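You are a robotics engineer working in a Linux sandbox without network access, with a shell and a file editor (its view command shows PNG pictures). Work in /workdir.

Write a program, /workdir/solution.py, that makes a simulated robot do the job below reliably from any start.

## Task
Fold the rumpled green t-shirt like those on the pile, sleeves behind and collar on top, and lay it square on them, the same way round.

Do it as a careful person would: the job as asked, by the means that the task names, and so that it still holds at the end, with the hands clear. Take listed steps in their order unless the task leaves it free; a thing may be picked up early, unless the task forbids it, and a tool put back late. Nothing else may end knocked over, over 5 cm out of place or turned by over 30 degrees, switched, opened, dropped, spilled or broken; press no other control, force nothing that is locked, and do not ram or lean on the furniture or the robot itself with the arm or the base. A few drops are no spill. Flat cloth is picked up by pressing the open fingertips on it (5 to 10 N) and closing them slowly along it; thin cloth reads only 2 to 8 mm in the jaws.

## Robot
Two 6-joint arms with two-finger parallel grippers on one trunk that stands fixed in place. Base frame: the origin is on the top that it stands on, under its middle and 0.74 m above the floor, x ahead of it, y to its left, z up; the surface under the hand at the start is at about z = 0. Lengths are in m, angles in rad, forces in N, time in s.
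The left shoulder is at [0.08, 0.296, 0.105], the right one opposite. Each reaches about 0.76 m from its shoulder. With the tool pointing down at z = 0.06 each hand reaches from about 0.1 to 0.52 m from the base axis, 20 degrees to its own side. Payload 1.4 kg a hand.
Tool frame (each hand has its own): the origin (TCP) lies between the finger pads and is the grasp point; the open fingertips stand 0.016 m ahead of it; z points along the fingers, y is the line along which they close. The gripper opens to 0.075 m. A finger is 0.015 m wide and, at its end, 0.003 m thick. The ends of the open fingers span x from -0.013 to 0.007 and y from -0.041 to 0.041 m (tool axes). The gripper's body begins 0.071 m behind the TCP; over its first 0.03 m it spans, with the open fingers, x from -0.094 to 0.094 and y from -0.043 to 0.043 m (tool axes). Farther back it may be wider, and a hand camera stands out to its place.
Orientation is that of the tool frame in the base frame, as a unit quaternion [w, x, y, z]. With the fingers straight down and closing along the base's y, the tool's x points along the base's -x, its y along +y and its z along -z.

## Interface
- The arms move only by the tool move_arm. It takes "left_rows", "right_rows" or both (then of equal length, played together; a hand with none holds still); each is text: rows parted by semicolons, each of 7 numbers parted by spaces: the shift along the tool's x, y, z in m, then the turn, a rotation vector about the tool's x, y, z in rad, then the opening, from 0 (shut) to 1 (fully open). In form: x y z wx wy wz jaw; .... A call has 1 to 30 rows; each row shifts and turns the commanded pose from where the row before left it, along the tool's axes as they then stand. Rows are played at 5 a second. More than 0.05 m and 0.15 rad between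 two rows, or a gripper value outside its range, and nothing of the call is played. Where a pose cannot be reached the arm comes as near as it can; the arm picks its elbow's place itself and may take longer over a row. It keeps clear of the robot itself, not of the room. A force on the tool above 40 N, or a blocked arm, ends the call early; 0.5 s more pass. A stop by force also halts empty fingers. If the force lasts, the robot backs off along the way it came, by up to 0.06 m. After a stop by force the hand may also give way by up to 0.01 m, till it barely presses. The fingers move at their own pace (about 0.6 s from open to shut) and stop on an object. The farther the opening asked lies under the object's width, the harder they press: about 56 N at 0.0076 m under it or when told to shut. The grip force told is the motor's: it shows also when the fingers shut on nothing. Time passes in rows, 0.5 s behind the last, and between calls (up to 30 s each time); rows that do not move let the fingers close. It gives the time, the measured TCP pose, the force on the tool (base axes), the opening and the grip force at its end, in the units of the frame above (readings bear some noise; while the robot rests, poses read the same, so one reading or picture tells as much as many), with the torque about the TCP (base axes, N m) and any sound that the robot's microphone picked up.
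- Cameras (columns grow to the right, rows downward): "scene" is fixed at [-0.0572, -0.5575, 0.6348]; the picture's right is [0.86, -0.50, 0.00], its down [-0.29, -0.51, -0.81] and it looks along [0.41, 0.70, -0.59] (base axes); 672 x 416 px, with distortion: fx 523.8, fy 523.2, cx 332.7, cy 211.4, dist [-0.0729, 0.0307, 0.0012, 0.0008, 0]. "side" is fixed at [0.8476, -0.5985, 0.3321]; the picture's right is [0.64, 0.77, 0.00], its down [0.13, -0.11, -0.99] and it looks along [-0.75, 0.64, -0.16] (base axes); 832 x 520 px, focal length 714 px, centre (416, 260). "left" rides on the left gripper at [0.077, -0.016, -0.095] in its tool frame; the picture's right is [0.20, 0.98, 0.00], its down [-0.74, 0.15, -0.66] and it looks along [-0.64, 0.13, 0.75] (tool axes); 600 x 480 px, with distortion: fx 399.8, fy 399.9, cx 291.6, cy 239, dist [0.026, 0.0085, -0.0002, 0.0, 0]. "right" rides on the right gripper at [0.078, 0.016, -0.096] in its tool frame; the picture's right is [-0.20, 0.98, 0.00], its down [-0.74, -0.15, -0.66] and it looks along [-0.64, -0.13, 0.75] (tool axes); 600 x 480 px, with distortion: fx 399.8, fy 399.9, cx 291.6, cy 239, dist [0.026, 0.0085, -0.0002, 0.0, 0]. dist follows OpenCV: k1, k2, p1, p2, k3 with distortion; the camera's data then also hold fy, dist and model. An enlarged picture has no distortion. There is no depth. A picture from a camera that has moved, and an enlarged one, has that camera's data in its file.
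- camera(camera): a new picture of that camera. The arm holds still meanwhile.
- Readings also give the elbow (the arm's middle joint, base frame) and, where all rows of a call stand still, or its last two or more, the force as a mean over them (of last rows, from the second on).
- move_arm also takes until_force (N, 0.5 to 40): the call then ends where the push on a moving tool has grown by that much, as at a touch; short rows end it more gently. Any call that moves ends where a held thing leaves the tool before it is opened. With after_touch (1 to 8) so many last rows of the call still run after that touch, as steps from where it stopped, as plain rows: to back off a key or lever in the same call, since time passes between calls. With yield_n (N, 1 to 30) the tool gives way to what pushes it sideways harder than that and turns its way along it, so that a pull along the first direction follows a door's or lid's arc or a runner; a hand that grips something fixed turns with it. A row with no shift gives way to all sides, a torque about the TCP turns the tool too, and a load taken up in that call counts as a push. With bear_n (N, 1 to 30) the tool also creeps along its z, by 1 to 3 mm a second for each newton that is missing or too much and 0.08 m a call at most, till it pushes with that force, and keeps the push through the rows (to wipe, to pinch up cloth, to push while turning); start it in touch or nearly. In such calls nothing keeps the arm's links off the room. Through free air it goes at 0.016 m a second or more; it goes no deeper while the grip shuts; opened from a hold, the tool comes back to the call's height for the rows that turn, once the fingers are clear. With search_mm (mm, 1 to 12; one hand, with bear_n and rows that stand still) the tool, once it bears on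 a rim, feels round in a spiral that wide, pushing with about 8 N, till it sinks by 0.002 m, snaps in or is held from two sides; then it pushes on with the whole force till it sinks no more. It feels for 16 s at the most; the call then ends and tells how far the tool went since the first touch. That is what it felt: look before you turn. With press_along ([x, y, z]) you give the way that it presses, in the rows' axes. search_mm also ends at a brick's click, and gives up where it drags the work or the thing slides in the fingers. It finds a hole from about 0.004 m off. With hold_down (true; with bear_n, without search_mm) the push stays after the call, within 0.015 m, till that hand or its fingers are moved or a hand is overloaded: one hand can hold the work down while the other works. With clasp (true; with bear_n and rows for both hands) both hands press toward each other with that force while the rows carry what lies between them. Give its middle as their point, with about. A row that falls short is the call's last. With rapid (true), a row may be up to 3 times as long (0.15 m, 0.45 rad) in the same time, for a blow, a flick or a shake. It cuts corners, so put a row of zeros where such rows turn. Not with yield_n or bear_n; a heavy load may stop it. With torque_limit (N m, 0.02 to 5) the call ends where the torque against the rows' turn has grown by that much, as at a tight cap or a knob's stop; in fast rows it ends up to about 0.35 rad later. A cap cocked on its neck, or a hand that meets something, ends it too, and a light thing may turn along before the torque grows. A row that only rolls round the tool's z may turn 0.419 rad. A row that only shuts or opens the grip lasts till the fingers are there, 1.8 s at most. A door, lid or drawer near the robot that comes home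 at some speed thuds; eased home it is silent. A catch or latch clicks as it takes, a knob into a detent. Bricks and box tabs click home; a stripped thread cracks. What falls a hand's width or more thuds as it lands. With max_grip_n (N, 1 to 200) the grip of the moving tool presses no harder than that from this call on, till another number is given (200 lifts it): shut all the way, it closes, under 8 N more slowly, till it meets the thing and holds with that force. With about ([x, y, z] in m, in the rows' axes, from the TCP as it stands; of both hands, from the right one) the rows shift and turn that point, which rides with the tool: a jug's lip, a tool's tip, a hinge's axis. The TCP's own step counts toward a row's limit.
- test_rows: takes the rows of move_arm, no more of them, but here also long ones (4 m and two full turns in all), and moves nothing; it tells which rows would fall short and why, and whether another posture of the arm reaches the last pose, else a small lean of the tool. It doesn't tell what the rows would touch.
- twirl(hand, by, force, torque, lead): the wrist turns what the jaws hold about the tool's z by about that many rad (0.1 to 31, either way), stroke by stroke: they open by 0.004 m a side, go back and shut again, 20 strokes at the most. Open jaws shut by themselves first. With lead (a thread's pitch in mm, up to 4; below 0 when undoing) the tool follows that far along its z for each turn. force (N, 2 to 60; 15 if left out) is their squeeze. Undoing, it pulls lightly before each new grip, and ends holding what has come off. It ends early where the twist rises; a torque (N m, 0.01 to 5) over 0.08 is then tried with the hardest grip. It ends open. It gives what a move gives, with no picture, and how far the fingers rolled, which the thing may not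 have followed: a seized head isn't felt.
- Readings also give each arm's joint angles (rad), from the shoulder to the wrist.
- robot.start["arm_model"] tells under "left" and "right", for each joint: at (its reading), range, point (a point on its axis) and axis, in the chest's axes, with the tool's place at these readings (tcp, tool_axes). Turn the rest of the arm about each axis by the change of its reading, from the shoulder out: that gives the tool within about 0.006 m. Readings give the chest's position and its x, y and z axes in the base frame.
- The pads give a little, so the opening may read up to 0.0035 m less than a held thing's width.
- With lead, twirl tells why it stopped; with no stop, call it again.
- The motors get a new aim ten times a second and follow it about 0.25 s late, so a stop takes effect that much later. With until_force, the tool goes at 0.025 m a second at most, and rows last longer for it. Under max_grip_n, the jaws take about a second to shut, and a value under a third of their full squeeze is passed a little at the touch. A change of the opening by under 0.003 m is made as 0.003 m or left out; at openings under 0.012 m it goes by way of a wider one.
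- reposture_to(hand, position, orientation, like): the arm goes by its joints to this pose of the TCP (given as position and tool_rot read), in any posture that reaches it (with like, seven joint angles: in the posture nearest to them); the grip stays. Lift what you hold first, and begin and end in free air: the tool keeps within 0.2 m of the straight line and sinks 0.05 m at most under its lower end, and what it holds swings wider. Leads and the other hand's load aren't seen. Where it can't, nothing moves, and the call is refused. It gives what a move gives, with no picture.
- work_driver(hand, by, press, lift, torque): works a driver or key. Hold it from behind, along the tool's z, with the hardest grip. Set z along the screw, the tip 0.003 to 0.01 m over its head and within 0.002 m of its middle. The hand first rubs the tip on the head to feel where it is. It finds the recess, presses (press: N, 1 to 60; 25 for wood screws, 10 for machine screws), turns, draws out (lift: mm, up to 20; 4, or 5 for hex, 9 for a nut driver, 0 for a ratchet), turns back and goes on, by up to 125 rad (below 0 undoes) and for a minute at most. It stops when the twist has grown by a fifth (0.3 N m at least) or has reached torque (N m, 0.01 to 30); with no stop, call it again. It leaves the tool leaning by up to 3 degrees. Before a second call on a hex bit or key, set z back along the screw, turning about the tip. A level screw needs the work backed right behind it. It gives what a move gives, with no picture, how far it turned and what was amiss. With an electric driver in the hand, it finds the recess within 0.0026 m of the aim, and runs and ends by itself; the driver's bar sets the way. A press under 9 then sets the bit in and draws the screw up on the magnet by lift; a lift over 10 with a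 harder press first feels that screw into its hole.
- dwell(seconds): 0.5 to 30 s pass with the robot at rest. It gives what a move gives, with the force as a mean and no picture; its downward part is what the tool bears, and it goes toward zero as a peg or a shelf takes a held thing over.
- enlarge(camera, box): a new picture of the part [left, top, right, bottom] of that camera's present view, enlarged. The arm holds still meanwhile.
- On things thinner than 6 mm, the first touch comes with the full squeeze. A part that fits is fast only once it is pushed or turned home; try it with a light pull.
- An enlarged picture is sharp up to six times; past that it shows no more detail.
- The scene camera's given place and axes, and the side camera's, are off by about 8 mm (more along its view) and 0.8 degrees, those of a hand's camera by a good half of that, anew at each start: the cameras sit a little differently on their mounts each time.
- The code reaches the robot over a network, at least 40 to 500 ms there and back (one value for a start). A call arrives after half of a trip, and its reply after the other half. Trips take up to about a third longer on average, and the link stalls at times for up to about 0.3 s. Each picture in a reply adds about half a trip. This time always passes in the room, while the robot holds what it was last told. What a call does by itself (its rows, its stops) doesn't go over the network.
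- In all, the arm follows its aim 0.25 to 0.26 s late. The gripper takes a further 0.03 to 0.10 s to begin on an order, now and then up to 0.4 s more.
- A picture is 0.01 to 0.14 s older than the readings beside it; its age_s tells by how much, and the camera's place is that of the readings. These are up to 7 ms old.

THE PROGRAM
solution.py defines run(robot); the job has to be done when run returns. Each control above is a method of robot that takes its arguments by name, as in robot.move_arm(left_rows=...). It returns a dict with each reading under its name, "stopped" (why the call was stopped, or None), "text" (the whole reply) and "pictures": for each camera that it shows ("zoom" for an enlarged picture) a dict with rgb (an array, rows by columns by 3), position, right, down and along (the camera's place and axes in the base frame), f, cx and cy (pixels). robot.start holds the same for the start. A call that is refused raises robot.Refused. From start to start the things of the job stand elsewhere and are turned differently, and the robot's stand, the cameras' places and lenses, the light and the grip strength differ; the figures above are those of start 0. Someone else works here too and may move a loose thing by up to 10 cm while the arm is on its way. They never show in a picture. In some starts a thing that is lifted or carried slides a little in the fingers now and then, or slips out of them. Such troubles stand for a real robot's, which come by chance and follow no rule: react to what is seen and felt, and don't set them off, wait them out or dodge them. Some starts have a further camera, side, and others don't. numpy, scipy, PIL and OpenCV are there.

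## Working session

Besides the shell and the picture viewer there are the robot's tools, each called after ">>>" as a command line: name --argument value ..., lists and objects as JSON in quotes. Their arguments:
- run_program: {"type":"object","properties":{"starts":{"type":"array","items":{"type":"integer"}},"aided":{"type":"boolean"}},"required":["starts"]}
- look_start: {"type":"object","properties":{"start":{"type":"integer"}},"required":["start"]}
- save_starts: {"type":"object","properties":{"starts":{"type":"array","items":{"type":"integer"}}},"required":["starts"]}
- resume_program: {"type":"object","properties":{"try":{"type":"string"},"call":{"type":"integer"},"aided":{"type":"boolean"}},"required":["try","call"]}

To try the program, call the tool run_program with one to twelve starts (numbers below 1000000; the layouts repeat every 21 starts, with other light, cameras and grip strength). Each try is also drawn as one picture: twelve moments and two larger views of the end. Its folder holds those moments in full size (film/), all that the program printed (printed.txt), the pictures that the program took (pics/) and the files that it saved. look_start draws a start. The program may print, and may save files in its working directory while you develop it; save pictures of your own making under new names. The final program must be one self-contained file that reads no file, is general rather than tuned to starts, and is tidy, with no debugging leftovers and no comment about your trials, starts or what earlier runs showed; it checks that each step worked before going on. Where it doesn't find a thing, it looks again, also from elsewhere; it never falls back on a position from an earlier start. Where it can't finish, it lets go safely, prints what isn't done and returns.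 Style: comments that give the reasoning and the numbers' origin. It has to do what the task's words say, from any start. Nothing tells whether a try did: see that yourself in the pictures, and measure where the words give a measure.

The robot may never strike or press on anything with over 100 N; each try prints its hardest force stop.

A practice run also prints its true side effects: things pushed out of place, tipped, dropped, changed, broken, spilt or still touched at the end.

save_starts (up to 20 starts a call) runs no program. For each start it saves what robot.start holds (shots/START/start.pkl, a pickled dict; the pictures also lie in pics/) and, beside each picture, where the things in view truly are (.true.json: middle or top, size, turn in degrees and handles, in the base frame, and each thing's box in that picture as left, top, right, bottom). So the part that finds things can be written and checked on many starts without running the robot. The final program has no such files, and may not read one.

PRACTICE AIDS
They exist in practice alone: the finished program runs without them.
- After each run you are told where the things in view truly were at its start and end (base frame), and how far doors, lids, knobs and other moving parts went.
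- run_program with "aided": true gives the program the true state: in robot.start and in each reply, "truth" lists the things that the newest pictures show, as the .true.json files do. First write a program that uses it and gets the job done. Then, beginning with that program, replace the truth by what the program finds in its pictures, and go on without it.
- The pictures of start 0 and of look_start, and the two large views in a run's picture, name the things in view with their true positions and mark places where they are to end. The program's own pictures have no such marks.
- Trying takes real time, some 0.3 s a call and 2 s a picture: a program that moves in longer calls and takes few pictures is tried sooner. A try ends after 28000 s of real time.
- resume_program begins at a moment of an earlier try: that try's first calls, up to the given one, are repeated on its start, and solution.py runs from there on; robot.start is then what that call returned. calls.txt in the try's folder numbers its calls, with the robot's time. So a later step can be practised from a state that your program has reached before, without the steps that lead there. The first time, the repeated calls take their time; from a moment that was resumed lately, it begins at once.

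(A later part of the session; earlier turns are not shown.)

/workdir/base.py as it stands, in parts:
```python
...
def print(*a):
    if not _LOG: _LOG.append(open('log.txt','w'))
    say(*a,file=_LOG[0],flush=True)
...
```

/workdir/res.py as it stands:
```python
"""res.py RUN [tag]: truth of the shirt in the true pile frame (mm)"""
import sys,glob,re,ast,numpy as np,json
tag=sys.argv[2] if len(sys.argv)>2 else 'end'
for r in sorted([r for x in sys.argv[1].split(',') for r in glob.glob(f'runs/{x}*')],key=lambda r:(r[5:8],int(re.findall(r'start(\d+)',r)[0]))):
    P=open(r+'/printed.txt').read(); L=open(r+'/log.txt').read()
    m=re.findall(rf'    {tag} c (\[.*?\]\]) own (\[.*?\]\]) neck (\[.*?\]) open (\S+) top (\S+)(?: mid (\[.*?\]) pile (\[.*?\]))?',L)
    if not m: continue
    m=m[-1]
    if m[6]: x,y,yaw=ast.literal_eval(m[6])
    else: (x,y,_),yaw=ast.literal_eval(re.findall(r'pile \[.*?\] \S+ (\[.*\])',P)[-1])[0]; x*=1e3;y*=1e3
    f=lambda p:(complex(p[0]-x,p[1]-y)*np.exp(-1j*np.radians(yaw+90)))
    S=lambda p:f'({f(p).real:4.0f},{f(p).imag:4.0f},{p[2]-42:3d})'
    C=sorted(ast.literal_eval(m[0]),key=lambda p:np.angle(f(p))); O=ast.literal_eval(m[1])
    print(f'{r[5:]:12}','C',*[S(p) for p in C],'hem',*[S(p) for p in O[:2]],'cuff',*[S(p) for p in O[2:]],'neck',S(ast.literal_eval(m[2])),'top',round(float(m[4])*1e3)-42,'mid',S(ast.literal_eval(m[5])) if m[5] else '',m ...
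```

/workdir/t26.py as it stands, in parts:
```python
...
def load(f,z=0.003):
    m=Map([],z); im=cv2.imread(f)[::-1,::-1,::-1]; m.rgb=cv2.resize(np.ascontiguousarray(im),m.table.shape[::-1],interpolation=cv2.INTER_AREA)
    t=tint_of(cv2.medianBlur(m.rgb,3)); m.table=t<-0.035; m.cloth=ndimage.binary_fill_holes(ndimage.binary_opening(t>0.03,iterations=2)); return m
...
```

>>> run_program --starts '[0,5,7,13,14,15,18,20,11,16,19,17]' --aided true

```text
start 0: the program ran to its end; ended at 461 s after 243 calls; force stops 0; side effects: none; picture: runs/043_start0/film.png
truly, at the start (base frame, m): green t-shirt middle [0.252, 0.024, 0.009], its own corners (two of the hem, then the upper outer ends) [[0.054, 0.009, 0.002], [0.245, -0.136, 0.002], [0.403, -0.12, 0.002], [0.18, 0.248, 0.003]], the middle of its top edge [0.404, 0.105, 0.002], 64% lying open; folded green t-shirt middle [0.506, -0.296, 0.031], turned -44.0 degrees; folded green t-shirt middle [0.519, -0.294, 0.01], turned -46.0 degrees
truly, at the end (base frame, m): green t-shirt middle [0.507, -0.298, 0.052], its own corners (two of the hem, then the upper outer ends) [[0.569, -0.15, 0.044], [0.553, -0.236, 0.043], [0.49, -0.257, 0.043], [0.524, -0.314, 0.051]], the middle of its top edge [0.582, -0.232, 0.062], 28% lying open; folded green t-shirt middle [0.522, -0.278, 0.031], turned -50.0 degrees; folded green t-shirt middle [0.532, -0.27, 0.01], turned -51.0 degrees
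 pile [506, -296, -44.0]
flat 0.0051 0.397
flat 0.0048 0.393
half 0.0034 0.206
half 0.0043 0.222
fetched [ 396. -212.] 77  pile [401, -192, -10.0]
fetched [ 387. -223.] 77  pile [392, -203, -10.0]
state 185
stack [ 388. -228.] 73 0.217 0.196  pile [392, -202, -10.0]
over -135 112 -101 100 858 [-66. -13.  50.]
state 220
plan 5.0 -90 36 145 -37
  table 10 [8, 4, 2, 3, 4, 6, 6, 6]
stack [ 513. -316.] 31 0.214 0.195  pile [522, -278, -50.0]
home [ 495. -327.] 43

start 5: the program ran to its end; ended at 403 s after 199 calls; force stops 0; side effects: none; picture: runs/043_start5/film.png
truly, at the start (base frame, m): green t-shirt middle [0.228, -0.015, 0.009], its own corners (two of the hem, then the upper outer ends) [[0.035, -0.062, 0.002], [0.247, -0.174, 0.002], [0.401, -0.133, 0.002], [0.121, 0.195, 0.003]], the middle of its top edge [0.365, 0.09, 0.002], 64% lying open; folded green t-shirt middle [0.506, -0.296, 0.031], turned -44.0 degrees; folded green t-shirt middle [0.519, -0.294, 0.01], turned -46.0 degrees
truly, at the end (base frame, m): green t-shirt middle [0.503, -0.3, 0.053], its own corners (two of the hem, then the upper outer ends) [[0.557, -0.188, 0.043], [0.578, -0.231, 0.043], [0.491, -0.286, 0.046], [0.537, -0.305, 0.052]], the middle of its top edge [0.579, -0.233, 0.06], 28% lying open; folded green t-shirt middle [0.507, -0.297, 0.031], turned -45.0 degrees; folded green t-shirt middle [0.512, -0.284, 0.01], turned -45.0 degrees
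 pile [506, -296, -44.0]
flat 0.0035 0.412
half 0.0046 0.207
half 0.004 0.211
fetched [ 391. -214.] 82  pile [375, -213, -6.0]
fetched [ 382. -221.] 80  pile [367, -221, -9.0]
state 141
stack [ 380. -219.] 78 0.219 0.19  pile [367, -221, -9.0]
over -117 112 -94 102 971 [-58.  10.  50.]
state 175
plan 3.4 -90 36 165 -32
  table 8 [8, 3, 3, 2, 3, 3, 3, 6, 9]
stack [ 525. -298.] 42 0.22 0.189  pile [507, -297, -45.0]
home [ 521. -298.] 46

start 7: the program ran to its end; ended at 336 s after 159 calls; force stops 0; side effects: none; picture: runs/043_start7/film.png
truly, at the start (base frame, m): green t-shirt middle [0.238, 0.024, 0.009], its own corners (two of the hem, then the upper outer ends) [[0.043, 0.065, 0.002], [0.187, -0.127, 0.002], [0.343, -0.156, 0.002], [0.231, 0.26, 0.003]], the middle of its top edge [0.407, 0.06, 0.002], 64% lying open; folded green t-shirt middle [0.506, -0.296, 0.031], turned -44.0 degrees; folded green t-shirt middle [0.519, -0.294, 0.01], turned -46.0 degrees
truly, at the end (base frame, m): green t-shirt middle [0.512, -0.293, 0.053], its own corners (two of the hem, then the upper outer ends) [[0.573, -0.222, 0.047], [0.557, -0.25, 0.043], [0.52, -0.258, 0.042], [0.558, -0.299, 0.053]], the middle of its top edge [0.596, -0.215, 0.045], 29% lying open; folded green t-shirt middle [0.516, -0.282, 0.031], turned -50.0 degrees; folded green t-shirt middle [0.524, -0.274, 0.01], turned -49.0 degrees
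 pile [506, -296, -44.0]
flat 0.0011 0.428
half 0.0042 0.226
fetched [ 387. -217.] 87  pile [377, -216, -4.0]
state 102
stack [ 388. -219.] 86 0.221 0.198  pile [377, -216, -4.0]
over -122 111 -102 101 996 [-38.   4.  50.]
state 136
plan 3.6 -90 36 155 -50
  table 10 [5, 3, 2, 4, 7, 8, 9, 10]
stack [ 531. -291.] 39 0.22 0.194  pile [516, -282, -50.0]
home [ 521. -296.] 43

start 13: the program ran to its end; ended at 367 s after 194 calls; force stops 0; side effects: none; picture: runs/043_start13/film.png
truly, at the start (base frame, m): green t-shirt middle [0.229, -0.064, 0.009], its own corners (two of the hem, then the upper outer ends) [[0.033, -0.099, 0.002], [0.238, -0.224, 0.002], [0.394, -0.193, 0.002], [0.135, 0.151, 0.003]], the middle of its top edge [0.372, 0.032, 0.002], 64% lying open; folded green t-shirt middle [0.506, -0.296, 0.031], turned -44.0 degrees; folded green t-shirt middle [0.519, -0.294, 0.01], turned -46.0 degrees
truly, at the end (base frame, m): green t-shirt middle [0.498, -0.301, 0.055], its own corners (two of the hem, then the upper outer ends) [[0.557, -0.242, 0.044], [0.527, -0.239, 0.043], [0.52, -0.279, 0.043], [0.552, -0.317, 0.061]], the middle of its top edge [0.599, -0.243, 0.043], 26% lying open; folded green t-shirt middle [0.496, -0.295, 0.031], turned -56.0 degrees; folded green t-shirt middle [0.51, -0.293, 0.01], turned -56.0 degrees
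 pile [506, -296, -44.0]
flat 0.0056 0.426
flat 0.0035 0.422
half 0.0028 0.216
fetched [ 392. -217.] 80  pile [379, -223, -11.0]
state 132
stack [ 392. -213.] 78 0.229 0.175  pile [379, -223, -10.0]
over -124 119 -91 89 968 [-31.   8.  50.]
state 171
plan 3.6 -90 36 145 -37
  table 9 [7, 4, 3, 3, 3, 4, 3, 5]
stack [ 515. -289.] 33 0.229 0.172  pile [496, -295, -56.0]
home [ 521. -289.] 47

start 14: the program ran to its end; ended at 405 s after 174 calls; force stops 0; side effects: none; picture: runs/043_start14/film.png
truly, at the start (base frame, m): green t-shirt middle [0.235, 0.057, 0.009], its own corners (two of the hem, then the upper outer ends) [[0.039, 0.095, 0.002], [0.186, -0.095, 0.002], [0.343, -0.122, 0.002], [0.224, 0.293, 0.003]], the middle of its top edge [0.403, 0.096, 0.002], 63% lying open; folded green t-shirt middle [0.506, -0.296, 0.031], turned -44.0 degrees; folded green t-shirt middle [0.519, -0.294, 0.01], turned -46.0 degrees
truly, at the end (base frame, m): green t-shirt middle [0.509, -0.311, 0.053], its own corners (two of the hem, then the upper outer ends) [[0.562, -0.232, 0.053], [0.573, -0.265, 0.043], [0.506, -0.305, 0.043], [0.555, -0.307, 0.061]], the middle of its top edge [0.594, -0.249, 0.044], 27% lying open; folded green t-shirt middle [0.504, -0.293, 0.031], turned -46.0 degrees; folded green t-shirt middle [0.514, -0.28, 0.01], turned -45.0 degrees
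 pile [506, -296, -44.0]
flat 0.0031 0.424
half 0.004 0.216
fetched [ 403. -215.] 79  pile [385, -209, -8.0]
fetched [ 383. -225.] 79  pile [365, -219, -8.0]
state 118
stack [ 381. -228.] 77 0.215 0.193  pile [365, -219, -8.0]
over -124 104 -101 100 985 [-46.   4.  50.]
state 151
plan 3.3 -90 36 155 -30
  table 10 [7, 4, 2, 3, 3, 3, 3, 7]
stack [ 520. -313.] 40 0.217 0.194  pile [504, -293, -46.0]
home [ 514. -304.] 46

start 15: the program ran to its end; ended at 362 s after 187 calls; force stops 0; side effects: none; picture: runs/043_start15/film.png
truly, at the start (base frame, m): green t-shirt middle [0.265, 0.02, 0.009], its own corners (two of the hem, then the upper outer ends) [[0.066, 0.007, 0.002], [0.256, -0.14, 0.002], [0.415, -0.126, 0.002], [0.195, 0.245, 0.003]], the middle of its top edge [0.418, 0.099, 0.002], 64% lying open; folded green t-shirt middle [0.506, -0.296, 0.031], turned -44.0 degrees; folded green t-shirt middle [0.519, -0.294, 0.01], turned -46.0 degrees
truly, at the end (base frame, m): green t-shirt middle [0.509, -0.287, 0.054], its own corners (two of the hem, then the upper outer ends) [[0.552, -0.218, 0.044], [0.545, -0.229, 0.043], [0.51, -0.246, 0.042], [0.561, -0.295, 0.058]], the middle of its top edge [0.602, -0.217, 0.043], 27% lying open; folded green t-shirt middle [0.516, -0.281, 0.031], turned -50.0 degrees; folded green t-shirt middle [0.526, -0.275, 0.01], turned -50.0 degrees
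 pile [506, -296, -44.0]
flat 0.0043 0.419
flat 0.002 0.422
half 0.0031 0.225
fetched [ 390. -216.] 81  pile [389, -215, -10.0]
state 131
stack [ 387. -215.] 82 0.221 0.188  pile [389, -215, -10.0]
over -120 113 -95 98 963 [-37.   4.  50.]
state 164
plan 4.2 -90 36 145 -37
  table 9 [7, 4, 3, 2, 1, 3, 3, 2]
stack [ 519. -282.] 41 0.222 0.183  pile [516, -281, -50.0]
home [ 509. -294.] 47

start 18: the program ran to its end; ended at 7 s after 6 calls; force stops 0; side effects: none; picture: runs/043_start18/film.png
truly, at the start (base frame, m): green t-shirt middle [0.208, -0.052, 0.009], its own corners (two of the hem, then the upper outer ends) [[0.009, -0.068, 0.002], [0.202, -0.212, 0.002], [0.36, -0.195, 0.002], [0.134, 0.172, 0.003]], the middle of its top edge [0.359, 0.031, 0.002], 63% lying open; folded green t-shirt middle [0.506, -0.296, 0.031], turned -44.0 degrees; folded green t-shirt middle [0.519, -0.294, 0.01], turned -46.0 degrees
truly, at the end (base frame, m): green t-shirt middle [0.208, -0.052, 0.009], its own corners (two of the hem, then the upper outer ends) [[0.009, -0.068, 0.002], [0.202, -0.212, 0.002], [0.36, -0.195, 0.002], [0.134, 0.172, 0.003]], the middle of its top edge [0.359, 0.031, 0.002], 63% lying open; folded green t-shirt middle [0.506, -0.296, 0.031], turned -44.0 degrees; folded green t-shirt middle [0.519, -0.294, 0.01], turned -46.0 degrees
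Not done: the shirt is not folded neatly on the pile: stopped in row 3 (left hand): the arm was blocked; the commanded pose is now the measured one

start 20: the program ran to its end; ended at 378 s after 200 calls; force stops 0; side effects: none; picture: runs/043_start20/film.png
truly, at the start (base frame, m): green t-shirt middle [0.235, 0.037, 0.009], its own corners (two of the hem, then the upper outer ends) [[0.037, 0.022, 0.002], [0.228, -0.123, 0.002], [0.387, -0.107, 0.002], [0.163, 0.261, 0.003]], the middle of its top edge [0.387, 0.118, 0.002], 63% lying open; folded green t-shirt middle [0.506, -0.296, 0.031], turned -44.0 degrees; folded green t-shirt middle [0.519, -0.294, 0.01], turned -46.0 degrees
truly, at the end (base frame, m): green t-shirt middle [0.502, -0.298, 0.054], its own corners (two of the hem, then the upper outer ends) [[0.56, -0.226, 0.044], [0.572, -0.269, 0.045], [0.497, -0.256, 0.043], [0.541, -0.294, 0.052]], the middle of its top edge [0.586, -0.227, 0.055], 28% lying open; folded green t-shirt middle [0.498, -0.292, 0.031], turned -51.0 degrees; folded green t-shirt middle [0.508, -0.285, 0.01], turned -50.0 degrees
 pile [506, -296, -44.0]
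flat 0.0047 0.423
flat 0.0026 0.424
half 0.0036 0.223
fetched [ 397. -214.] 78  pile [382, -211, -10.0]
fetched [ 386. -223.] 77  pile [371, -221, -11.0]
state 143
stack [ 381. -216.] 78 0.216 0.197  pile [371, -221, -11.0]
over -110 113 -98 108 934 [-34.   5.  50.]
state 177
plan 3.8 -90 36 155 -40
  table 8 [6, 4, 2, 3, 3, 3, 7, 8]
stack [ 517. -297.] 39 0.215 0.19  pile [498, -292, -51.0]
home [ 515. -301.] 45

start 11: the program ran to its end; ended at 489 s after 262 calls; force stops 0; side effects: none; picture: runs/043_start11/film.png
truly, at the start (base frame, m): green t-shirt middle [0.269, -0.09, 0.009], its own corners (two of the hem, then the upper outer ends) [[0.076, -0.136, 0.002], [0.287, -0.249, 0.002], [0.441, -0.209, 0.002], [0.163, 0.12, 0.003]], the middle of its top edge [0.407, 0.014, 0.002], 64% lying open; folded green t-shirt middle [0.541, -0.331, 0.031], turned -44.0 degrees; folded green t-shirt middle [0.554, -0.329, 0.01], turned -46.0 degrees
truly, at the end (base frame, m): green t-shirt middle [0.527, -0.333, 0.055], its own corners (two of the hem, then the upper outer ends) [[0.616, -0.288, 0.043], [0.634, -0.297, 0.043], [0.496, -0.315, 0.043], [0.545, -0.325, 0.062]], the middle of its top edge [0.632, -0.303, 0.062], 27% lying open; folded green t-shirt middle [0.527, -0.331, 0.031], turned -60.0 degrees; folded green t-shirt middle [0.537, -0.325, 0.01], turned -62.0 degrees
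 pile [541, -331, -44.0]
flat 0.0062 0.413
flat 0.0069 0.406
flat 0.0055 0.411
A step has to be done again: stopped in row 1 (left hand): the held thing left the tool; the commanded pose is now the measured one
half 0.0064 0.394
half 0.005 0.21
fetched [ 395. -209.] 83  pile [385, -208, -6.0]
fetched [ 381. -225.] 78  pile [372, -223, -10.0]
state 202
stack [ 386. -216.] 76 0.22 0.188  pile [372, -223, -10.0]
over -108 119 -103 94 884 [-49.  -4.  50.]
state 237
plan 4.7 -90 36 205 -39
  table 4 [3, 4, 0, 2, 4, 3, 4, 4, 3, 3]
stack [ 548. -336.] 26 0.218 0.188  pile [527, -331, -60.0]
home [ 550. -337.] 45

start 16: the program ran to its end; ended at 492 s after 235 calls; force stops 0; side effects: none; picture: runs/043_start16/film.png
truly, at the start (base frame, m): green t-shirt middle [0.282, 0.003, 0.009], its own corners (two of the hem, then the upper outer ends) [[0.173, 0.17, 0.002], [0.138, -0.067, 0.002], [0.227, -0.199, 0.002], [0.444, 0.174, 0.003]], the middle of its top edge [0.425, -0.092, 0.002], 64% lying open; folded green t-shirt middle [0.298, -0.417, 0.031], turned -89.0 degrees; folded green t-shirt middle [0.309, -0.424, 0.01], turned -91.0 degrees
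truly, at the end (base frame, m): green t-shirt middle [0.309, -0.432, 0.054], its own corners (two of the hem, then the upper outer ends) [[0.393, -0.407, 0.043], [0.391, -0.429, 0.043], [0.359, -0.417, 0.042], [0.343, -0.459, 0.054]], the middle of its top edge [0.423, -0.44, 0.04], 28% lying open; folded green t-shirt middle [0.306, -0.43, 0.031], turned -90.0 degrees; folded green t-shirt middle [0.318, -0.429, 0.01], turned -91.0 degrees
 pile [298, -417, -89.0]
flat 0.0026 0.431
half 0.0042 0.232
fetched [ 372. -236.] 50  pile [352, -235, -39.0]
fetched [ 387. -236.] 64  pile [368, -236, -26.0]
fetched [ 380. -234.] 75  pile [362, -234, -15.0]
state 131
stack [ 380. -226.] 75 0.224 0.191  pile [362, -234, -15.0]
over -112 127 -101 101 979 [-30.  -3.  50.]
state 173
plan 7.0 90 5 105 -34
  table 0 [2, 7, 7, 7, 6, 6]
stack [ 281. -160.] 43 0.226 0.193  pile [260, -171, -47.0]
plan 5.3 -90 5 225 -58
  table 3 [5, 7, 7, 6, 6, 6, 5, 5, 6, 5, 4]
stack [ 338. -386.] -9 0.226 0.189  pile [311, -378, -98.0]
plan 3.2 -90 5 35 9
  table 4 [9, 7, 5, 5]
stack [ 333. -440.] -1 0.226 0.188  pile [306, -430, -90.0]
home [ 316. -424.] 1

start 19: the program ran to its end; ended at 424 s after 225 calls; force stops 0; side effects: none; picture: runs/043_start19/film.png
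truly, at the start (base frame, m): green t-shirt middle [0.3, 0.038, 0.009], its own corners (two of the hem, then the upper outer ends) [[0.129, 0.14, 0.002], [0.202, -0.089, 0.002], [0.341, -0.167, 0.002], [0.37, 0.263, 0.003]], the middle of its top edge [0.471, 0.017, 0.002], 64% lying open; folded green t-shirt middle [0.298, -0.417, 0.031], turned -89.0 degrees; folded green t-shirt middle [0.309, -0.424, 0.01], turned -91.0 degrees
truly, at the end (base frame, m): green t-shirt middle [0.308, -0.432, 0.054], its own corners (two of the hem, then the upper outer ends) [[0.397, -0.434, 0.053], [0.388, -0.426, 0.043], [0.333, -0.408, 0.043], [0.347, -0.48, 0.057]], the middle of its top edge [0.421, -0.449, 0.045], 26% lying open; folded green t-shirt middle [0.319, -0.43, 0.031], turned -91.0 degrees; folded green t-shirt middle [0.329, -0.43, 0.01], turned -92.0 degrees
 pile [298, -417, -89.0]
flat 0.0016 0.424
half 0.0039 0.232
fetched [ 374. -226.] 56  pile [371, -220, -34.0]
fetched [ 392. -233.] 70  pile [389, -228, -20.0]
fetched [ 391. -232.] 78  pile [388, -227, -13.0]
state 131
stack [ 387. -236.] 74 0.225 0.175  pile [388, -227, -13.0]
over -130 108 -88 91 972 [-43.  -0.  50.]
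state 164
plan 7.5 90 5 105 -34
  table 3 [3, 5, 6, 7, 6, 5]
stack [ 291. -167.] 44 0.226 0.179  pile [295, -164, -44.0]
plan 5.9 -90 5 195 -62
  table 4 [8, 8, 8, 5, 5, 4, 4, 4, 5, 5]
stack [ 328. -365.] -13 0.225 0.172  pile [331, -354, -100.0]
plan 3.6 -90 5 65 12
  table 5 [8, 7, 6, 4, 4]
stack [ 315. -444.] -4 0.227 0.172  pile [319, -430, -91.0]
home [ 297. -431.] 2

start 17: the program ran to its end; ended at 500 s after 241 calls; force stops 0; side effects: none; picture: runs/043_start17/film.png
truly, at the start (base frame, m): green t-shirt middle [0.279, -0.172, 0.009], its own corners (two of the hem, then the upper outer ends) [[0.107, -0.072, 0.002], [0.182, -0.3, 0.002], [0.322, -0.377, 0.002], [0.347, 0.054, 0.003]], the middle of its top edge [0.45, -0.191, 0.002], 64% lying open; folded green t-shirt middle [0.198, -0.517, 0.031], turned -89.0 degrees
truly, at the end (base frame, m): green t-shirt middle [0.197, -0.518, 0.054], its own corners (two of the hem, then the upper outer ends) [[0.275, -0.482, 0.043], [0.272, -0.511, 0.044], [0.235, -0.486, 0.042], [0.21, -0.527, 0.053]], the middle of its top edge [0.308, -0.486, 0.043], 28% lying open; folded green t-shirt middle [0.201, -0.525, 0.031], turned -80.0 degrees; folded green t-shirt middle [0.21, -0.522, 0.01], turned -79.0 degrees
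 pile [198, -517, -89.0]
flat 0.0039 0.405
half 0.0043 0.228
fetched [ 371. -229.] 65  pile [361, -244, -26.0]
fetched [ 382. -232.] 75  pile [374, -247, -17.0]
state 119
stack [ 381. -225.] 78 0.219 0.186  pile [374, -247, -17.0]
over -114 117 -95 100 945 [-30.   2.  50.]
state 156
plan 9.0 180 5 235 -26
  table 5 [3, 6, 6, 6, 7, 7, 5, 4, 5, 5, 6, 7]
stack [ 286. -432.] 57 0.219 0.187  pile [270, -450, -38.0]
plan 7.3 180 5 165 -18
  table 2 [8, 7, 6, 5, 6, 5, 4, 5, 6]
stack [ 178. -552.] 43 0.221 0.188  pile [156, -564, -52.0]
plan 5.4 0 5 135 -24
  table 8 [7, 8, 6, 6, 6, 7, 3, 5]
stack [ 308. -486.] 22 0.219 0.187  pile [283, -504, -72.0]
plan 3.3 180 5 95 -10
  table 5 [4, 7, 6, 8, 6, 5]
stack [ 225. -513.] 13 0.22 0.187  pile [201, -525, -80.0]
home [ 218. -510.] 3
```

```bash
cd /workdir && cat runs/043_start18/log.txt | cut -c1-260 | head -30; cat runs/043_start18/calls.txt | cut -c1-200; python res.py 043 pat
```

```text
[1] 1s t=1.0 n=9  stopped in row 3 (left hand): the arm was blocked; the commanded pose is now the measured  | l [380 220 125] F[ 0  0 -1] g74.9/0 | r [ 398 -299  122] F[-1  0 -2] g74.9/0
     >> the left forearm leant on something, up to 16 N
Traceback (most recent call last):
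  File "solution.py", line 1347, in run
    step()
    ~~~~^^
  File "solution.py", line 1291, in fold
    scene = self.survey()
  File "solution.py", line 963, in survey
    hands.swing({h: PARK for h in HANDS})
    ~~~~~~~~~~~^^^^^^^^^^^^^^^^^^^^^^^^^^
  File "solution.py", line 251, in swing
    self.play({h: np.linspace(self.joints(h), q, int(steps) + 2)[1:] for h, q in goals.items()})
    ~~~~~~~~~^^^^^^^^^^^^^^^^^^^^^^^^^^^^^^^^^^^^^^^^^^^^^^^^^^^^^^^^^^^^^^^^^^^^^^^^^^^^^^^^^^^
  File "solution.py", line 225, in play
    self.call({h: rows[h][first:first + 30] for h in rows}, **options)
    ~~~~~~~~~^^^^^^^^^^^^^^^^^^^^^^^^^^^^^^^^^^^^^^^^^^^^^^^^^^^^^^^^^
  File "solution.py", line 207, in call
    raise Trouble(amiss)
<run_path>.Trouble: stopped in row 3 (left hand): the arm was blocked; the commanded pose is now the measured one

[2] 1s t=1.9 n=1   | l [380 220 125] F[0 1 1] g74.9/0 | r [ 397 -299  122] F[2 0 1] g74.9/0
[3] 1s t=3.4 n=3   | l [382 220 218] F[ 1 -1  0] g74.9/0 | r [ 396 -299  222] F[4 0 3] g74.9/0
[4] 1s t=5.4 n=7   | l [252 302 303] F[ 1 -2  0] g74.9/0 | r [ 258 -304  303] F[-1 -1  0] g74.9/0
[5] 1s t=6.3 n=1   | l [252 302 304] F[ 0 -1  1] g74.9/0 | r [ 256 -303  301] F[1 1 1] g74.9/0
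[6] 1s t=7.4 n=2   | l [255 304 297] F[1 0 3] g74.9/0 | r [ 252 -301  296] F[-1 -2  2] g74.9/0
1 1.0 s move_arm
2 1.9 s move_arm
3 3.4 s move_arm
4 5.4 s move_arm
5 6.3 s move_arm
6 7.4 s move_arm
043_start0   C (-127, -93, 22) (  70, -93,  0) ( 109,  81, -1) (-114,  70, 12) hem ( 115,  72,  1) (  49,  16,  1) cuff ( -13,  38,  1) ( -22, -27,  9) neck (  75,   0, 20) top 28 mid ( -25,  -4, 10) 0.29
043_start5   C (-104, -75, 21) (  83, -91,  2) ( 114,  86,  4) ( -97,  88, 17) hem ( 110,  45,  1) (  96,   0,  1) cuff (  -4,  21,  4) (  15, -25, 10) neck (  96,  -3, 18) top 34 mid (  -5,   2, 11) 0.28
043_start7   C (-109, -88, 20) ( 101, -81,  5) ( 101,  84, 11) (-102,  83, 15) hem (  81,  17,  5) (  51,   3,  1) cuff (  18,  20,  0) (  22, -36, 11) neck ( 103,   7,  3) top 34 mid ( -11,  -1, 11) 0.29
043_start11  C ( -86, -60, 13) (  99, -82, 19) ( 122,  67,  4) ( -76,  90, 19) hem (  99,  -6,  1) ( 110, -23,  1) cuff ( -19,  30,  1) (  19,  -2, 20) neck ( 104, -27, 20) top 39 mid (  -1,  -0, 13) 0.27
043_start13  C ( -97, -67, 19) ( 110, -79,  5) ( 103,  83,  1) ( -93,  82, 15) hem (  80,  11,  2) (  58,  30,  1) cuff (  28,   1,  1) (  34, -48, 18) neck ( 114, -14,  1) top 39 mid (  -2,  -4, 13) 0.27
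043_start14  C (-117, -74, 19) (  82,-107,  0) (  89,  82, 11) ( -99,  76, 23) hem (  83,  11, 11) (  69, -21,  1) cuff (  -8,  -3,  1) (  27, -39, 19) neck (  94, -24,  2) top 32 mid ( -10,  -9, 11) 0.27
043_start15  C (-109, -90, 15) ( 121, -57,  8) (  95,  93,  8) (-100,  80, 24) hem (  68,  28,  2) (  56,  24,  1) cuff (  18,  32,  0) (  26, -37, 16) neck ( 106,  -3,  1) top 32 mid ( -10,   2, 11) 0.28
043_start16  C ( -98, -66,  7) ( 112, -80, 12) ( 104,  83, 12) ( -91,  83, 21) hem (  86,  28,  1) (  83,   6,  1) cuff (  52,  17,  0) (  37, -25, 13) neck ( 116,  -4, -2) top 30 mid (   3,   1, 12) 0.28
043_start17  C ( -77, -77, 20) ( 112, -90,  0) (  99,  95,  8) (-101,  79, 26) hem (  81,  31,  1) (  74,   4,  2) cuff (  40,  33,  0) (  12,  -4, 11) neck ( 113,  24,  1) top 36 mid (  -1,   7, 12) 0.28
043_start19  C (-120, -66, 13) ( 116, -63,  9) (  98,  87,  9) (-104,  84, 20) hem (  78,   3, 11) (  69,  11,  1) cuff (  13,  28,  0) (  30, -44, 14) neck ( 102, -11,  3) top 32 mid ( -11,   2, 12) 0.26
043_start20  C ( -81, -97, 28) ( 102, -95,  8) ( 106,  80, 12) ( -92,  79, 22) hem (  89,  17,  2) (  72, -23,  3) cuff (  21,  35,  1) (  32, -22, 11) neck ( 107,   3, 13) top 36 mid (  -1,  -1, 11) 0.28
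```

View /workdir/runs/043_start18/film.png

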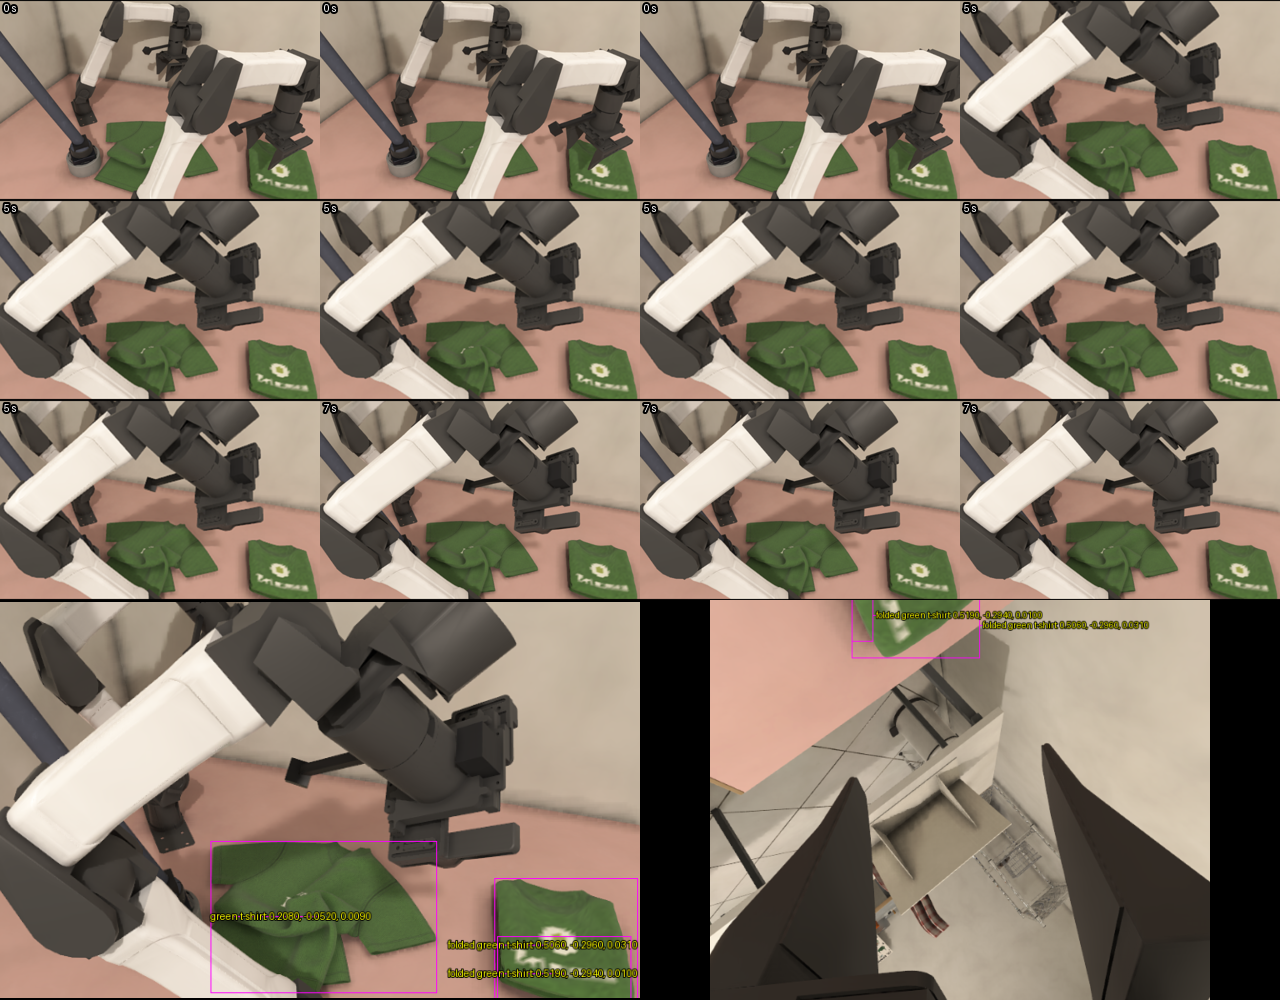

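```bash
cd /workdir && python - <<'EOF'
import pickle,glob,numpy as np
for k in range(0,41):
    try: S=pickle.load(open(f'shots/{k}/start.pkl','rb'))
    except Exception as e: continue
    print(k,S['left_position'],S['left_joint angles'],S['left_wrist_force'],S['right_position'],S['chest position'])
EOF
cat mock.py; grep -l "leant" runs/0[34]*/log.txt; grep -h "leant" runs/0[34]*/log.txt | sort | uniq -c
```

```text
0 [0.3852, 0.2225, 0.1409] [0.208, 0.449, 0.0, 1.215, 1.506, 1.574, 0.208] [1.5, -0.5, 0.2] [0.398, -0.2964, 0.1282] [-0.0001, 0.0, 0.1049]
1 [0.3881, 0.2202, 0.1149] [0.208, 0.436, 0.0, 1.333, 1.384, 1.564, 0.208] [0.3, -0.1, -0.1] [0.398, -0.2957, 0.1205] [0.0, 0.0001, 0.1051]
2 [0.3968, 0.2956, 0.1152] [0.009, 0.442, 0.0, 1.326, 1.389, 1.564, 0.009] [-0.6, -0.2, 0.1] [0.3974, -0.2961, 0.1204] [-0.0001, 0.0002, 0.1051]
3 [0.3982, 0.2958, 0.1068] [0.009, 0.44, 0.0, 1.36, 1.351, 1.566, 0.01] [-0.5, -0.5, 0.5] [0.3978, -0.2961, 0.12] [0.0001, -0.0001, 0.1051]
4 [0.3874, 0.2204, 0.1493] [0.208, 0.45, 0.0, 1.176, 1.527, 1.564, 0.206] [-0.6, 0.0, -0.5] [0.3958, -0.2962, 0.1232] [0.0, -0.0, 0.1049]
5 [0.3863, 0.2222, 0.1371] [0.206, 0.447, 0.0, 1.232, 1.487, 1.569, 0.208] [0.2, 0.4, 0.4] [0.3964, -0.2963, 0.122] [-0.0002, -0.0001, 0.1052]
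6 [0.385, 0.2213, 0.1443] [0.208, 0.449, 0.0, 1.201, 1.518, 1.566, 0.206] [-0.4, 0.0, 0.2] [0.3969, -0.2965, 0.121] [0.0001, -0.0, 0.1052]
7 [0.3869, 0.2208, 0.1252] [0.208, 0.44, 0.0, 1.29, 1.431, 1.564, 0.208] [-0.5, 0.6, -0.3] [0.3971, -0.2961, 0.1207] [0.0001, 0.0002, 0.105]
8 [0.3871, 0.2212, 0.1255] [0.208, 0.438, 0.0, 1.29, 1.429, 1.566, 0.206] [-0.3, 0.2, 0.0] [0.3982, -0.2958, 0.1206] [-0.0, 0.0001, 0.1051]
9 [0.396, 0.2958, 0.1178] [0.009, 0.443, 0.0, 1.314, 1.405, 1.566, 0.007] [0.1, 0.2, -0.1] [0.3954, -0.2964, 0.1238] [0.0, 0.0, 0.1052]
10 [0.3963, 0.2958, 0.1155] [0.009, 0.442, 0.0, 1.325, 1.395, 1.566, 0.009] [0.4, -1.1, -0.4] [0.3971, -0.2956, 0.1211] [-0.0, -0.0002, 0.105]
11 [0.3871, 0.2209, 0.1295] [0.208, 0.442, 0.0, 1.269, 1.45, 1.566, 0.206] [-0.1, -0.2, -0.8] [0.3973, -0.2964, 0.1206] [-0.0, 0.0, 0.1047]
12 [0.3868, 0.2202, 0.1319] [0.209, 0.443, 0.0, 1.258, 1.459, 1.564, 0.206] [-0.3, 0.5, 0.5] [0.3974, -0.296, 0.1211] [0.0001, -0.0001, 0.1051]
13 [0.388, 0.221, 0.1195] [0.208, 0.436, 0.0, 1.316, 1.403, 1.566, 0.206] [0.2, 0.4, -0.1] [0.397, -0.2958, 0.1208] [0.0001, 0.0001, 0.1052]
14 [0.3862, 0.2212, 0.1381] [0.208, 0.447, 0.0, 1.229, 1.489, 1.567, 0.208] [0.8, -0.5, -0.6] [0.397, -0.2966, 0.1209] [-0.0, 0.0001, 0.1052]
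15 [0.3884, 0.2199, 0.1106] [0.208, 0.435, 0.0, 1.353, 1.365, 1.562, 0.206] [0.8, 0.7, -0.1] [0.3971, -0.2961, 0.1205] [-0.0001, -0.0001, 0.105]
16 [0.3937, 0.2961, 0.1175] [0.007, 0.442, 0.0, 1.319, 1.41, 1.566, 0.01] [0.3, -0.2, 0.1] [0.3952, -0.2964, 0.123] [0.0003, -0.0, 0.105]
17 [0.3976, 0.2954, 0.1078] [0.009, 0.44, 0.0, 1.358, 1.356, 1.562, 0.009] [0.2, -0.7, 1.4] [0.3953, -0.296, 0.1235] [-0.0001, 0.0001, 0.1051]
18 [0.3863, 0.2155, 0.1287] [0.223, 0.419, 0.0, 1.302, 1.415, 1.564, 0.208] [1.0, -1.3, 1.5] [0.3995, -0.2963, 0.1273] [-0.0001, 0.0001, 0.1049]
19 [0.3972, 0.2953, 0.1141] [0.009, 0.44, 0.0, 1.332, 1.384, 1.564, 0.009] [-0.2, 0.2, -1.2] [0.3975, -0.2959, 0.1206] [0.0, 0.0001, 0.105]
20 [0.3865, 0.2214, 0.1372] [0.206, 0.447, 0.0, 1.23, 1.485, 1.564, 0.206] [-0.7, -1.2, -0.9] [0.3972, -0.2963, 0.121] [-0.0001, 0.0002, 0.1049]
21 [0.3851, 0.2227, 0.1409] [0.208, 0.449, 0.0, 1.215, 1.506, 1.573, 0.206] [0.1, 0.7, 0.7] [0.3977, -0.2963, 0.128] [-0.0, 0.0001, 0.1049]
22 [0.3884, 0.2203, 0.1152] [0.208, 0.436, 0.0, 1.333, 1.384, 1.564, 0.208] [0.2, 0.8, -1.0] [0.3976, -0.2958, 0.1206] [0.0, -0.0001, 0.1049]
23 [0.3969, 0.2956, 0.1151] [0.009, 0.442, 0.0, 1.326, 1.389, 1.564, 0.009] [-0.5, -0.3, -0.7] [0.397, -0.2961, 0.1206] [-0.0, 0.0001, 0.1048]
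24 [0.398, 0.2957, 0.1067] [0.009, 0.44, 0.0, 1.361, 1.351, 1.566, 0.01] [0.6, -0.2, -0.7] [0.3979, -0.2959, 0.12] [0.0001, 0.0, 0.1048]
25 [0.3875, 0.2204, 0.1493] [0.208, 0.45, 0.0, 1.176, 1.527, 1.564, 0.206] [0.8, -0.2, 0.6] [0.3956, -0.2962, 0.1231] [-0.0, -0.0, 0.1047]
26 [0.3862, 0.2222, 0.1371] [0.208, 0.447, 0.0, 1.232, 1.487, 1.569, 0.208] [0.6, 1.0, 0.5] [0.3966, -0.2963, 0.1222] [0.0001, -0.0001, 0.1049]
27 [0.3852, 0.2218, 0.1443] [0.208, 0.45, 0.0, 1.199, 1.518, 1.566, 0.206] [0.4, -0.1, 1.5] [0.3972, -0.2965, 0.1209] [0.0, -0.0001, 0.105]
28 [0.3868, 0.2204, 0.1253] [0.208, 0.438, 0.0, 1.292, 1.429, 1.564, 0.208] [0.5, 0.5, -0.2] [0.397, -0.2962, 0.1208] [-0.0, 0.0, 0.1051]
29 [0.3871, 0.221, 0.1254] [0.208, 0.438, 0.0, 1.29, 1.431, 1.566, 0.206] [-1.3, 0.3, 0.0] [0.398, -0.2959, 0.1206] [-0.0, 0.0, 0.1049]
30 [0.396, 0.2958, 0.1178] [0.009, 0.443, 0.0, 1.314, 1.405, 1.566, 0.007] [-0.8, -0.9, 0.5] [0.3953, -0.2966, 0.1237] [0.0, -0.0001, 0.1049]
31 [0.3962, 0.296, 0.1147] [0.009, 0.442, 0.0, 1.328, 1.391, 1.566, 0.009] [0.6, -0.5, -0.2] [0.397, -0.2957, 0.1206] [0.0002, 0.0, 0.1051]
32 [0.3868, 0.221, 0.1296] [0.208, 0.44, 0.0, 1.271, 1.449, 1.566, 0.206] [0.4, 0.4, -0.2] [0.3973, -0.2964, 0.1205] [-0.0001, 0.0002, 0.1051]
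33 [0.3863, 0.2205, 0.1319] [0.208, 0.44, 0.0, 1.262, 1.457, 1.562, 0.206] [-0.4, 0.6, -0.8] [0.3972, -0.2961, 0.1209] [0.0, -0.0, 0.105]
34 [0.3879, 0.2208, 0.1195] [0.208, 0.436, 0.0, 1.314, 1.403, 1.566, 0.206] [0.4, 0.6, 0.2] [0.3971, -0.2956, 0.1211] [-0.0001, -0.0001, 0.105]
35 [0.3863, 0.2212, 0.1378] [0.208, 0.447, 0.0, 1.227, 1.489, 1.567, 0.208] [0.4, -0.4, -0.1] [0.397, -0.2965, 0.121] [0.0001, 0.0002, 0.1049]
36 [0.388, 0.22, 0.111] [0.208, 0.433, 0.0, 1.354, 1.365, 1.562, 0.206] [-0.2, 0.4, -0.1] [0.3976, -0.2962, 0.1205] [-0.0001, -0.0, 0.1048]
37 [0.3937, 0.2961, 0.1172] [0.009, 0.442, 0.0, 1.319, 1.408, 1.566, 0.01] [0.6, -0.8, -0.4] [0.3955, -0.2962, 0.122] [-0.0001, -0.0001, 0.1051]
38 [0.3978, 0.2956, 0.1077] [0.009, 0.44, 0.0, 1.356, 1.358, 1.564, 0.009] [0.0, -0.2, -0.5] [0.3954, -0.2964, 0.1236] [0.0, 0.0001, 0.1049]
39 [0.3862, 0.2158, 0.1289] [0.222, 0.415, 0.0, 1.304, 1.414, 1.564, 0.208] [0.5, -1.2, 1.0] [0.3998, -0.2962, 0.1273] [0.0, -0.0, 0.1049]
40 [0.3969, 0.2953, 0.114] [0.009, 0.442, 0.0, 1.332, 1.384, 1.564, 0.009] [-1.1, 0.0, -0.1] [0.3974, -0.2956, 0.1204] [0.0001, 0.0, 0.105]
"""kinematic stand-in for the robot: reports elbow angle, IK errors and clearances per call"""
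import pickle, numpy as np, os
os.makedirs('/tmp/mock',exist_ok=True); os.chdir('/tmp/mock')
G={}; exec(open('/workdir/solution.py').read(),G); globals().update({k:v for k,v in G.items() if not k.startswith('__')})
S0=pickle.load(open('/workdir/shots/2/start.pkl','rb'))
def spheres(arm,q):
    p,R,P,A=arm.chain(q); S=[];N=[]
    def add(c,r,n): S.append([*c,r]); N.append(n)
    add(arm.foot+[0,0,.04],.045,'base'); add(P[1],.05,'base')
    for f in np.linspace(.15,.85,6): add(P[1]+(P[2]-P[1])*f,.035,'upper')
    add(P[2],.055,'elbow')
    for f in np.linspace(.15,.85,6): add(P[2]+(P[3]-P[2])*f,.033,'fore')
    add(P[3],.04,'w1'); hub=p-R[:,2]*0.171; d=P[4]-hub; d/=np.linalg.norm(d); add(hub+d*0.085,.04,'w2'); add(hub+d*0.04,.04,'w2')
    for z in(-.19,-.15,-.11): add(p+R[:,2]*z,.036,'motor')
    for x in(-.075,-.04,.04,.075):
        for y in(-.025,.025): add(p+R@[x,y,-.085],.02,'body')
    add(p+R@[.105,0,-.125],.025,'cam'); add(p+R@[0,0,-.035],.02,'finger')
    return np.array(S),N
MAST=np.array([[0,0,0.03,.055]]+[[*(vec(0,0,.08)+(vec(-.057,-.557,.66)-vec(0,0,.08))*f*0),.02] for f in np.linspace(0,1,2)]+[[-0.02*z,0,z,.025] for z in np.linspace(.1,.8,15)])
class Mock:
    class Refused(Exception): pass
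    def __init__(s,quiet=False):
        s.start=dict(S0); s.arms={h:Arm(S0['arm_model'][h],vec(0,0,.1049)) for h in HANDS}
        for a in s.arms.values(): a.low=a.low-0.05; a.high=a.high+0.05; a.low[2]=0.25; a.within_reach=lambda t,x:x
        s.q={h:np.array(S0[h+'_joint angles'])[Arm.MOVING] for h in HANDS}; s.cmd={h:s.arms[h].pose(s.q[h]) for h in HANDS}; s.jaw={h:1 for h in HANDS}; s.n=0; s.t=0; s.quiet=quiet; s.worst={}
        s.start=dict(S0,**s.read())
    def read(s):
        L=dict(stopped=None,text='',clock=round(s.t,1))
        for h in HANDS:
            p,R,P,A=s.arms[h].chain(s.q[h]); x,y,z,w=Rotation.from_matrix(R).as_quat()
            L.update({h+'_position':p,h+'_tool_rot':[w,x,y,z],h+'_joint angles':np.insert(s.q[h],2,0),h+'_finger_gap':max(s.jaw[h]*.075,.0025),h+'_wrist_force':[0,0,8],h+'_grasp_force':0,h+'_elbow':P[2]})
        return L
    def move_arm(s,**kw):
        rows={h:np.array([[float(x) for x in r.split()] for r in kw[h+'_rows'].split(';')]) for h in HANDS if h+'_rows' in kw}; s.n+=1
        W={}
        def rec(k,v,tag=''):
            if k not in W or v<W[k][0]: W[k]=(v,tag)
        for i in range(len(next(iter(rows.values())))):
            for h in rows:
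                r=rows[h][i]; assert np.linalg.norm(r[:3])<=.05*(3 if kw.get('rapid') else 1) and np.linalg.norm(r[3:6])<=.15*(3 if kw.get('rapid') else 1) and 0<=r[6]<=1,r
                p,R=s.cmd[h]; s.cmd[h]=p,R=p+R@r[:3],R@turn(r[3:6]); s.jaw[h]=r[6]
                if 'bear_n' in kw: s.cmd[h]=p,R=p-UP*(p+TIP*R[:,2])[2]+UP*.004,R
                q=s.arms[h].solve(p+TIP*R[:,2],R,s.q[h]); rec('jump',-np.abs(q-s.q[h]).max(),h[0]); s.q[h]=q; pp,RR=s.arms[h].pose(q)
                rec('ik',-np.linalg.norm(pp-p)-0.1*np.linalg.norm(rotvec(RR.T@R)),h[0]); rec('elbow',q[2],h[0])
            (a,na),(b,nb)=[spheres(s.arms[h],s.q[h]) for h in HANDS]
            D=np.linalg.norm(a[:,None,:3]-b[None,:,:3],axis=2)-a[:,3:]-b[:,3]; i,j=np.unravel_index(D.argmin(),D.shape); rec('arms',D.min(),na[i]+'/'+nb[j])
            c=np.r_[a,b]; n=['l'+x for x in na]+['r'+x for x in nb]; mv=np.array(['base' not in x for x in n])
            for k,d in dict(w45=0.54-c[:,:2]@along(45)[:2]-c[:,3],s45=0.40-c[:,:2]@along(135)[:2]-c[:,3],w0=0.595-c[:,0]-c[:,3],s0=0.47-c[:,1]-c[:,3],table=np.where(mv,c[:,2]-c[:,3],1),mast=(np.linalg.norm(c[:,None,:3]-MAST[None,:,:3],axis=2)-c[:,3:]-MAST[:,3]).min(1)).items(): rec(k,d.min(),n[d.argmin()])
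            for hh,(x,nx) in zip('lr',((a,na),(b,nb))):
                lo=np.array([m in('base','upper') for m in nx]); hi=np.array([m in('motor','body','cam','finger') for m in nx])
                rec('self',(np.linalg.norm(x[lo][:,None,:3]-x[hi][None,:,:3],axis=2)-x[lo][:,3:]-x[hi][:,3]).min(),hh)
            s.t+=.2
        s.t+=.7; lim=dict(jump=-.4,ik=-.003,elbow=.6,arms=.03,w45=.015,s45=.025,w0=.015,s0=.025,table=.01,mast=.025,self=.02)
        bad=[f'{k} {v:.3f} {t}' for k,(v,t) in W.items() if v<lim[k]]
        for k,v in W.items(): s.worst[k]=min(s.worst.get(k,(9,'')),v)
        if bad and not s.quiet: print(s.n,{h[0]:(s.cmd[h][0]*1e3).round().astype(int).tolist() for h in rows},bad)
        return s.read()
    def camera(s,camera): return {'pictures':{camera:S0['pictures'][camera if camera!='side' else 'scene']}}
    def dwell(s,seconds): return s.read()
def fresh(quiet=False):
    r=Spy(Mock(quiet)); J=Job(r); r.H=J.hands; return J
G['snap']=lambda *a:None
runs/043_start15/log.txt
runs/043_start18/log.txt
      1      >> the left forearm leant on something, up to 16 N
      1      >> the left forearm leant on something, up to 21 N
```

```bash
cd /workdir && grep -n -B3 -A3 "leant" runs/043_start15/log.txt | cut -c1-220; grep -h ">>" runs/04[0-3]*/log.txt | sed 's/[0-9.]\+/N/g' | cut -c1-150 | sort | uniq -c | sort -rn | head -30
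```

```text
1-[1] 2s t=2.5 n=9   | l [253 301 297] F[0 0 2] g75.0/0 | r [ 255 -303  298] F[0 3 0] g75.0/0
2:     >> the left forearm leant on something, up to 21 N
3-[2] 1s t=5.3 n=11   | l [174 134 364] F[1 0 1] g75.0/0
4-[4] 1s t=6.6 n=2   | l [242 104 391] F[ 0  0 -4] g75.0/0
5-[6] 1s t=9.9 n=13   | l [124 100 227] F[ 1  1 -1] g75.0/0
      2      >> the left forearm leant on something, up to N N
```

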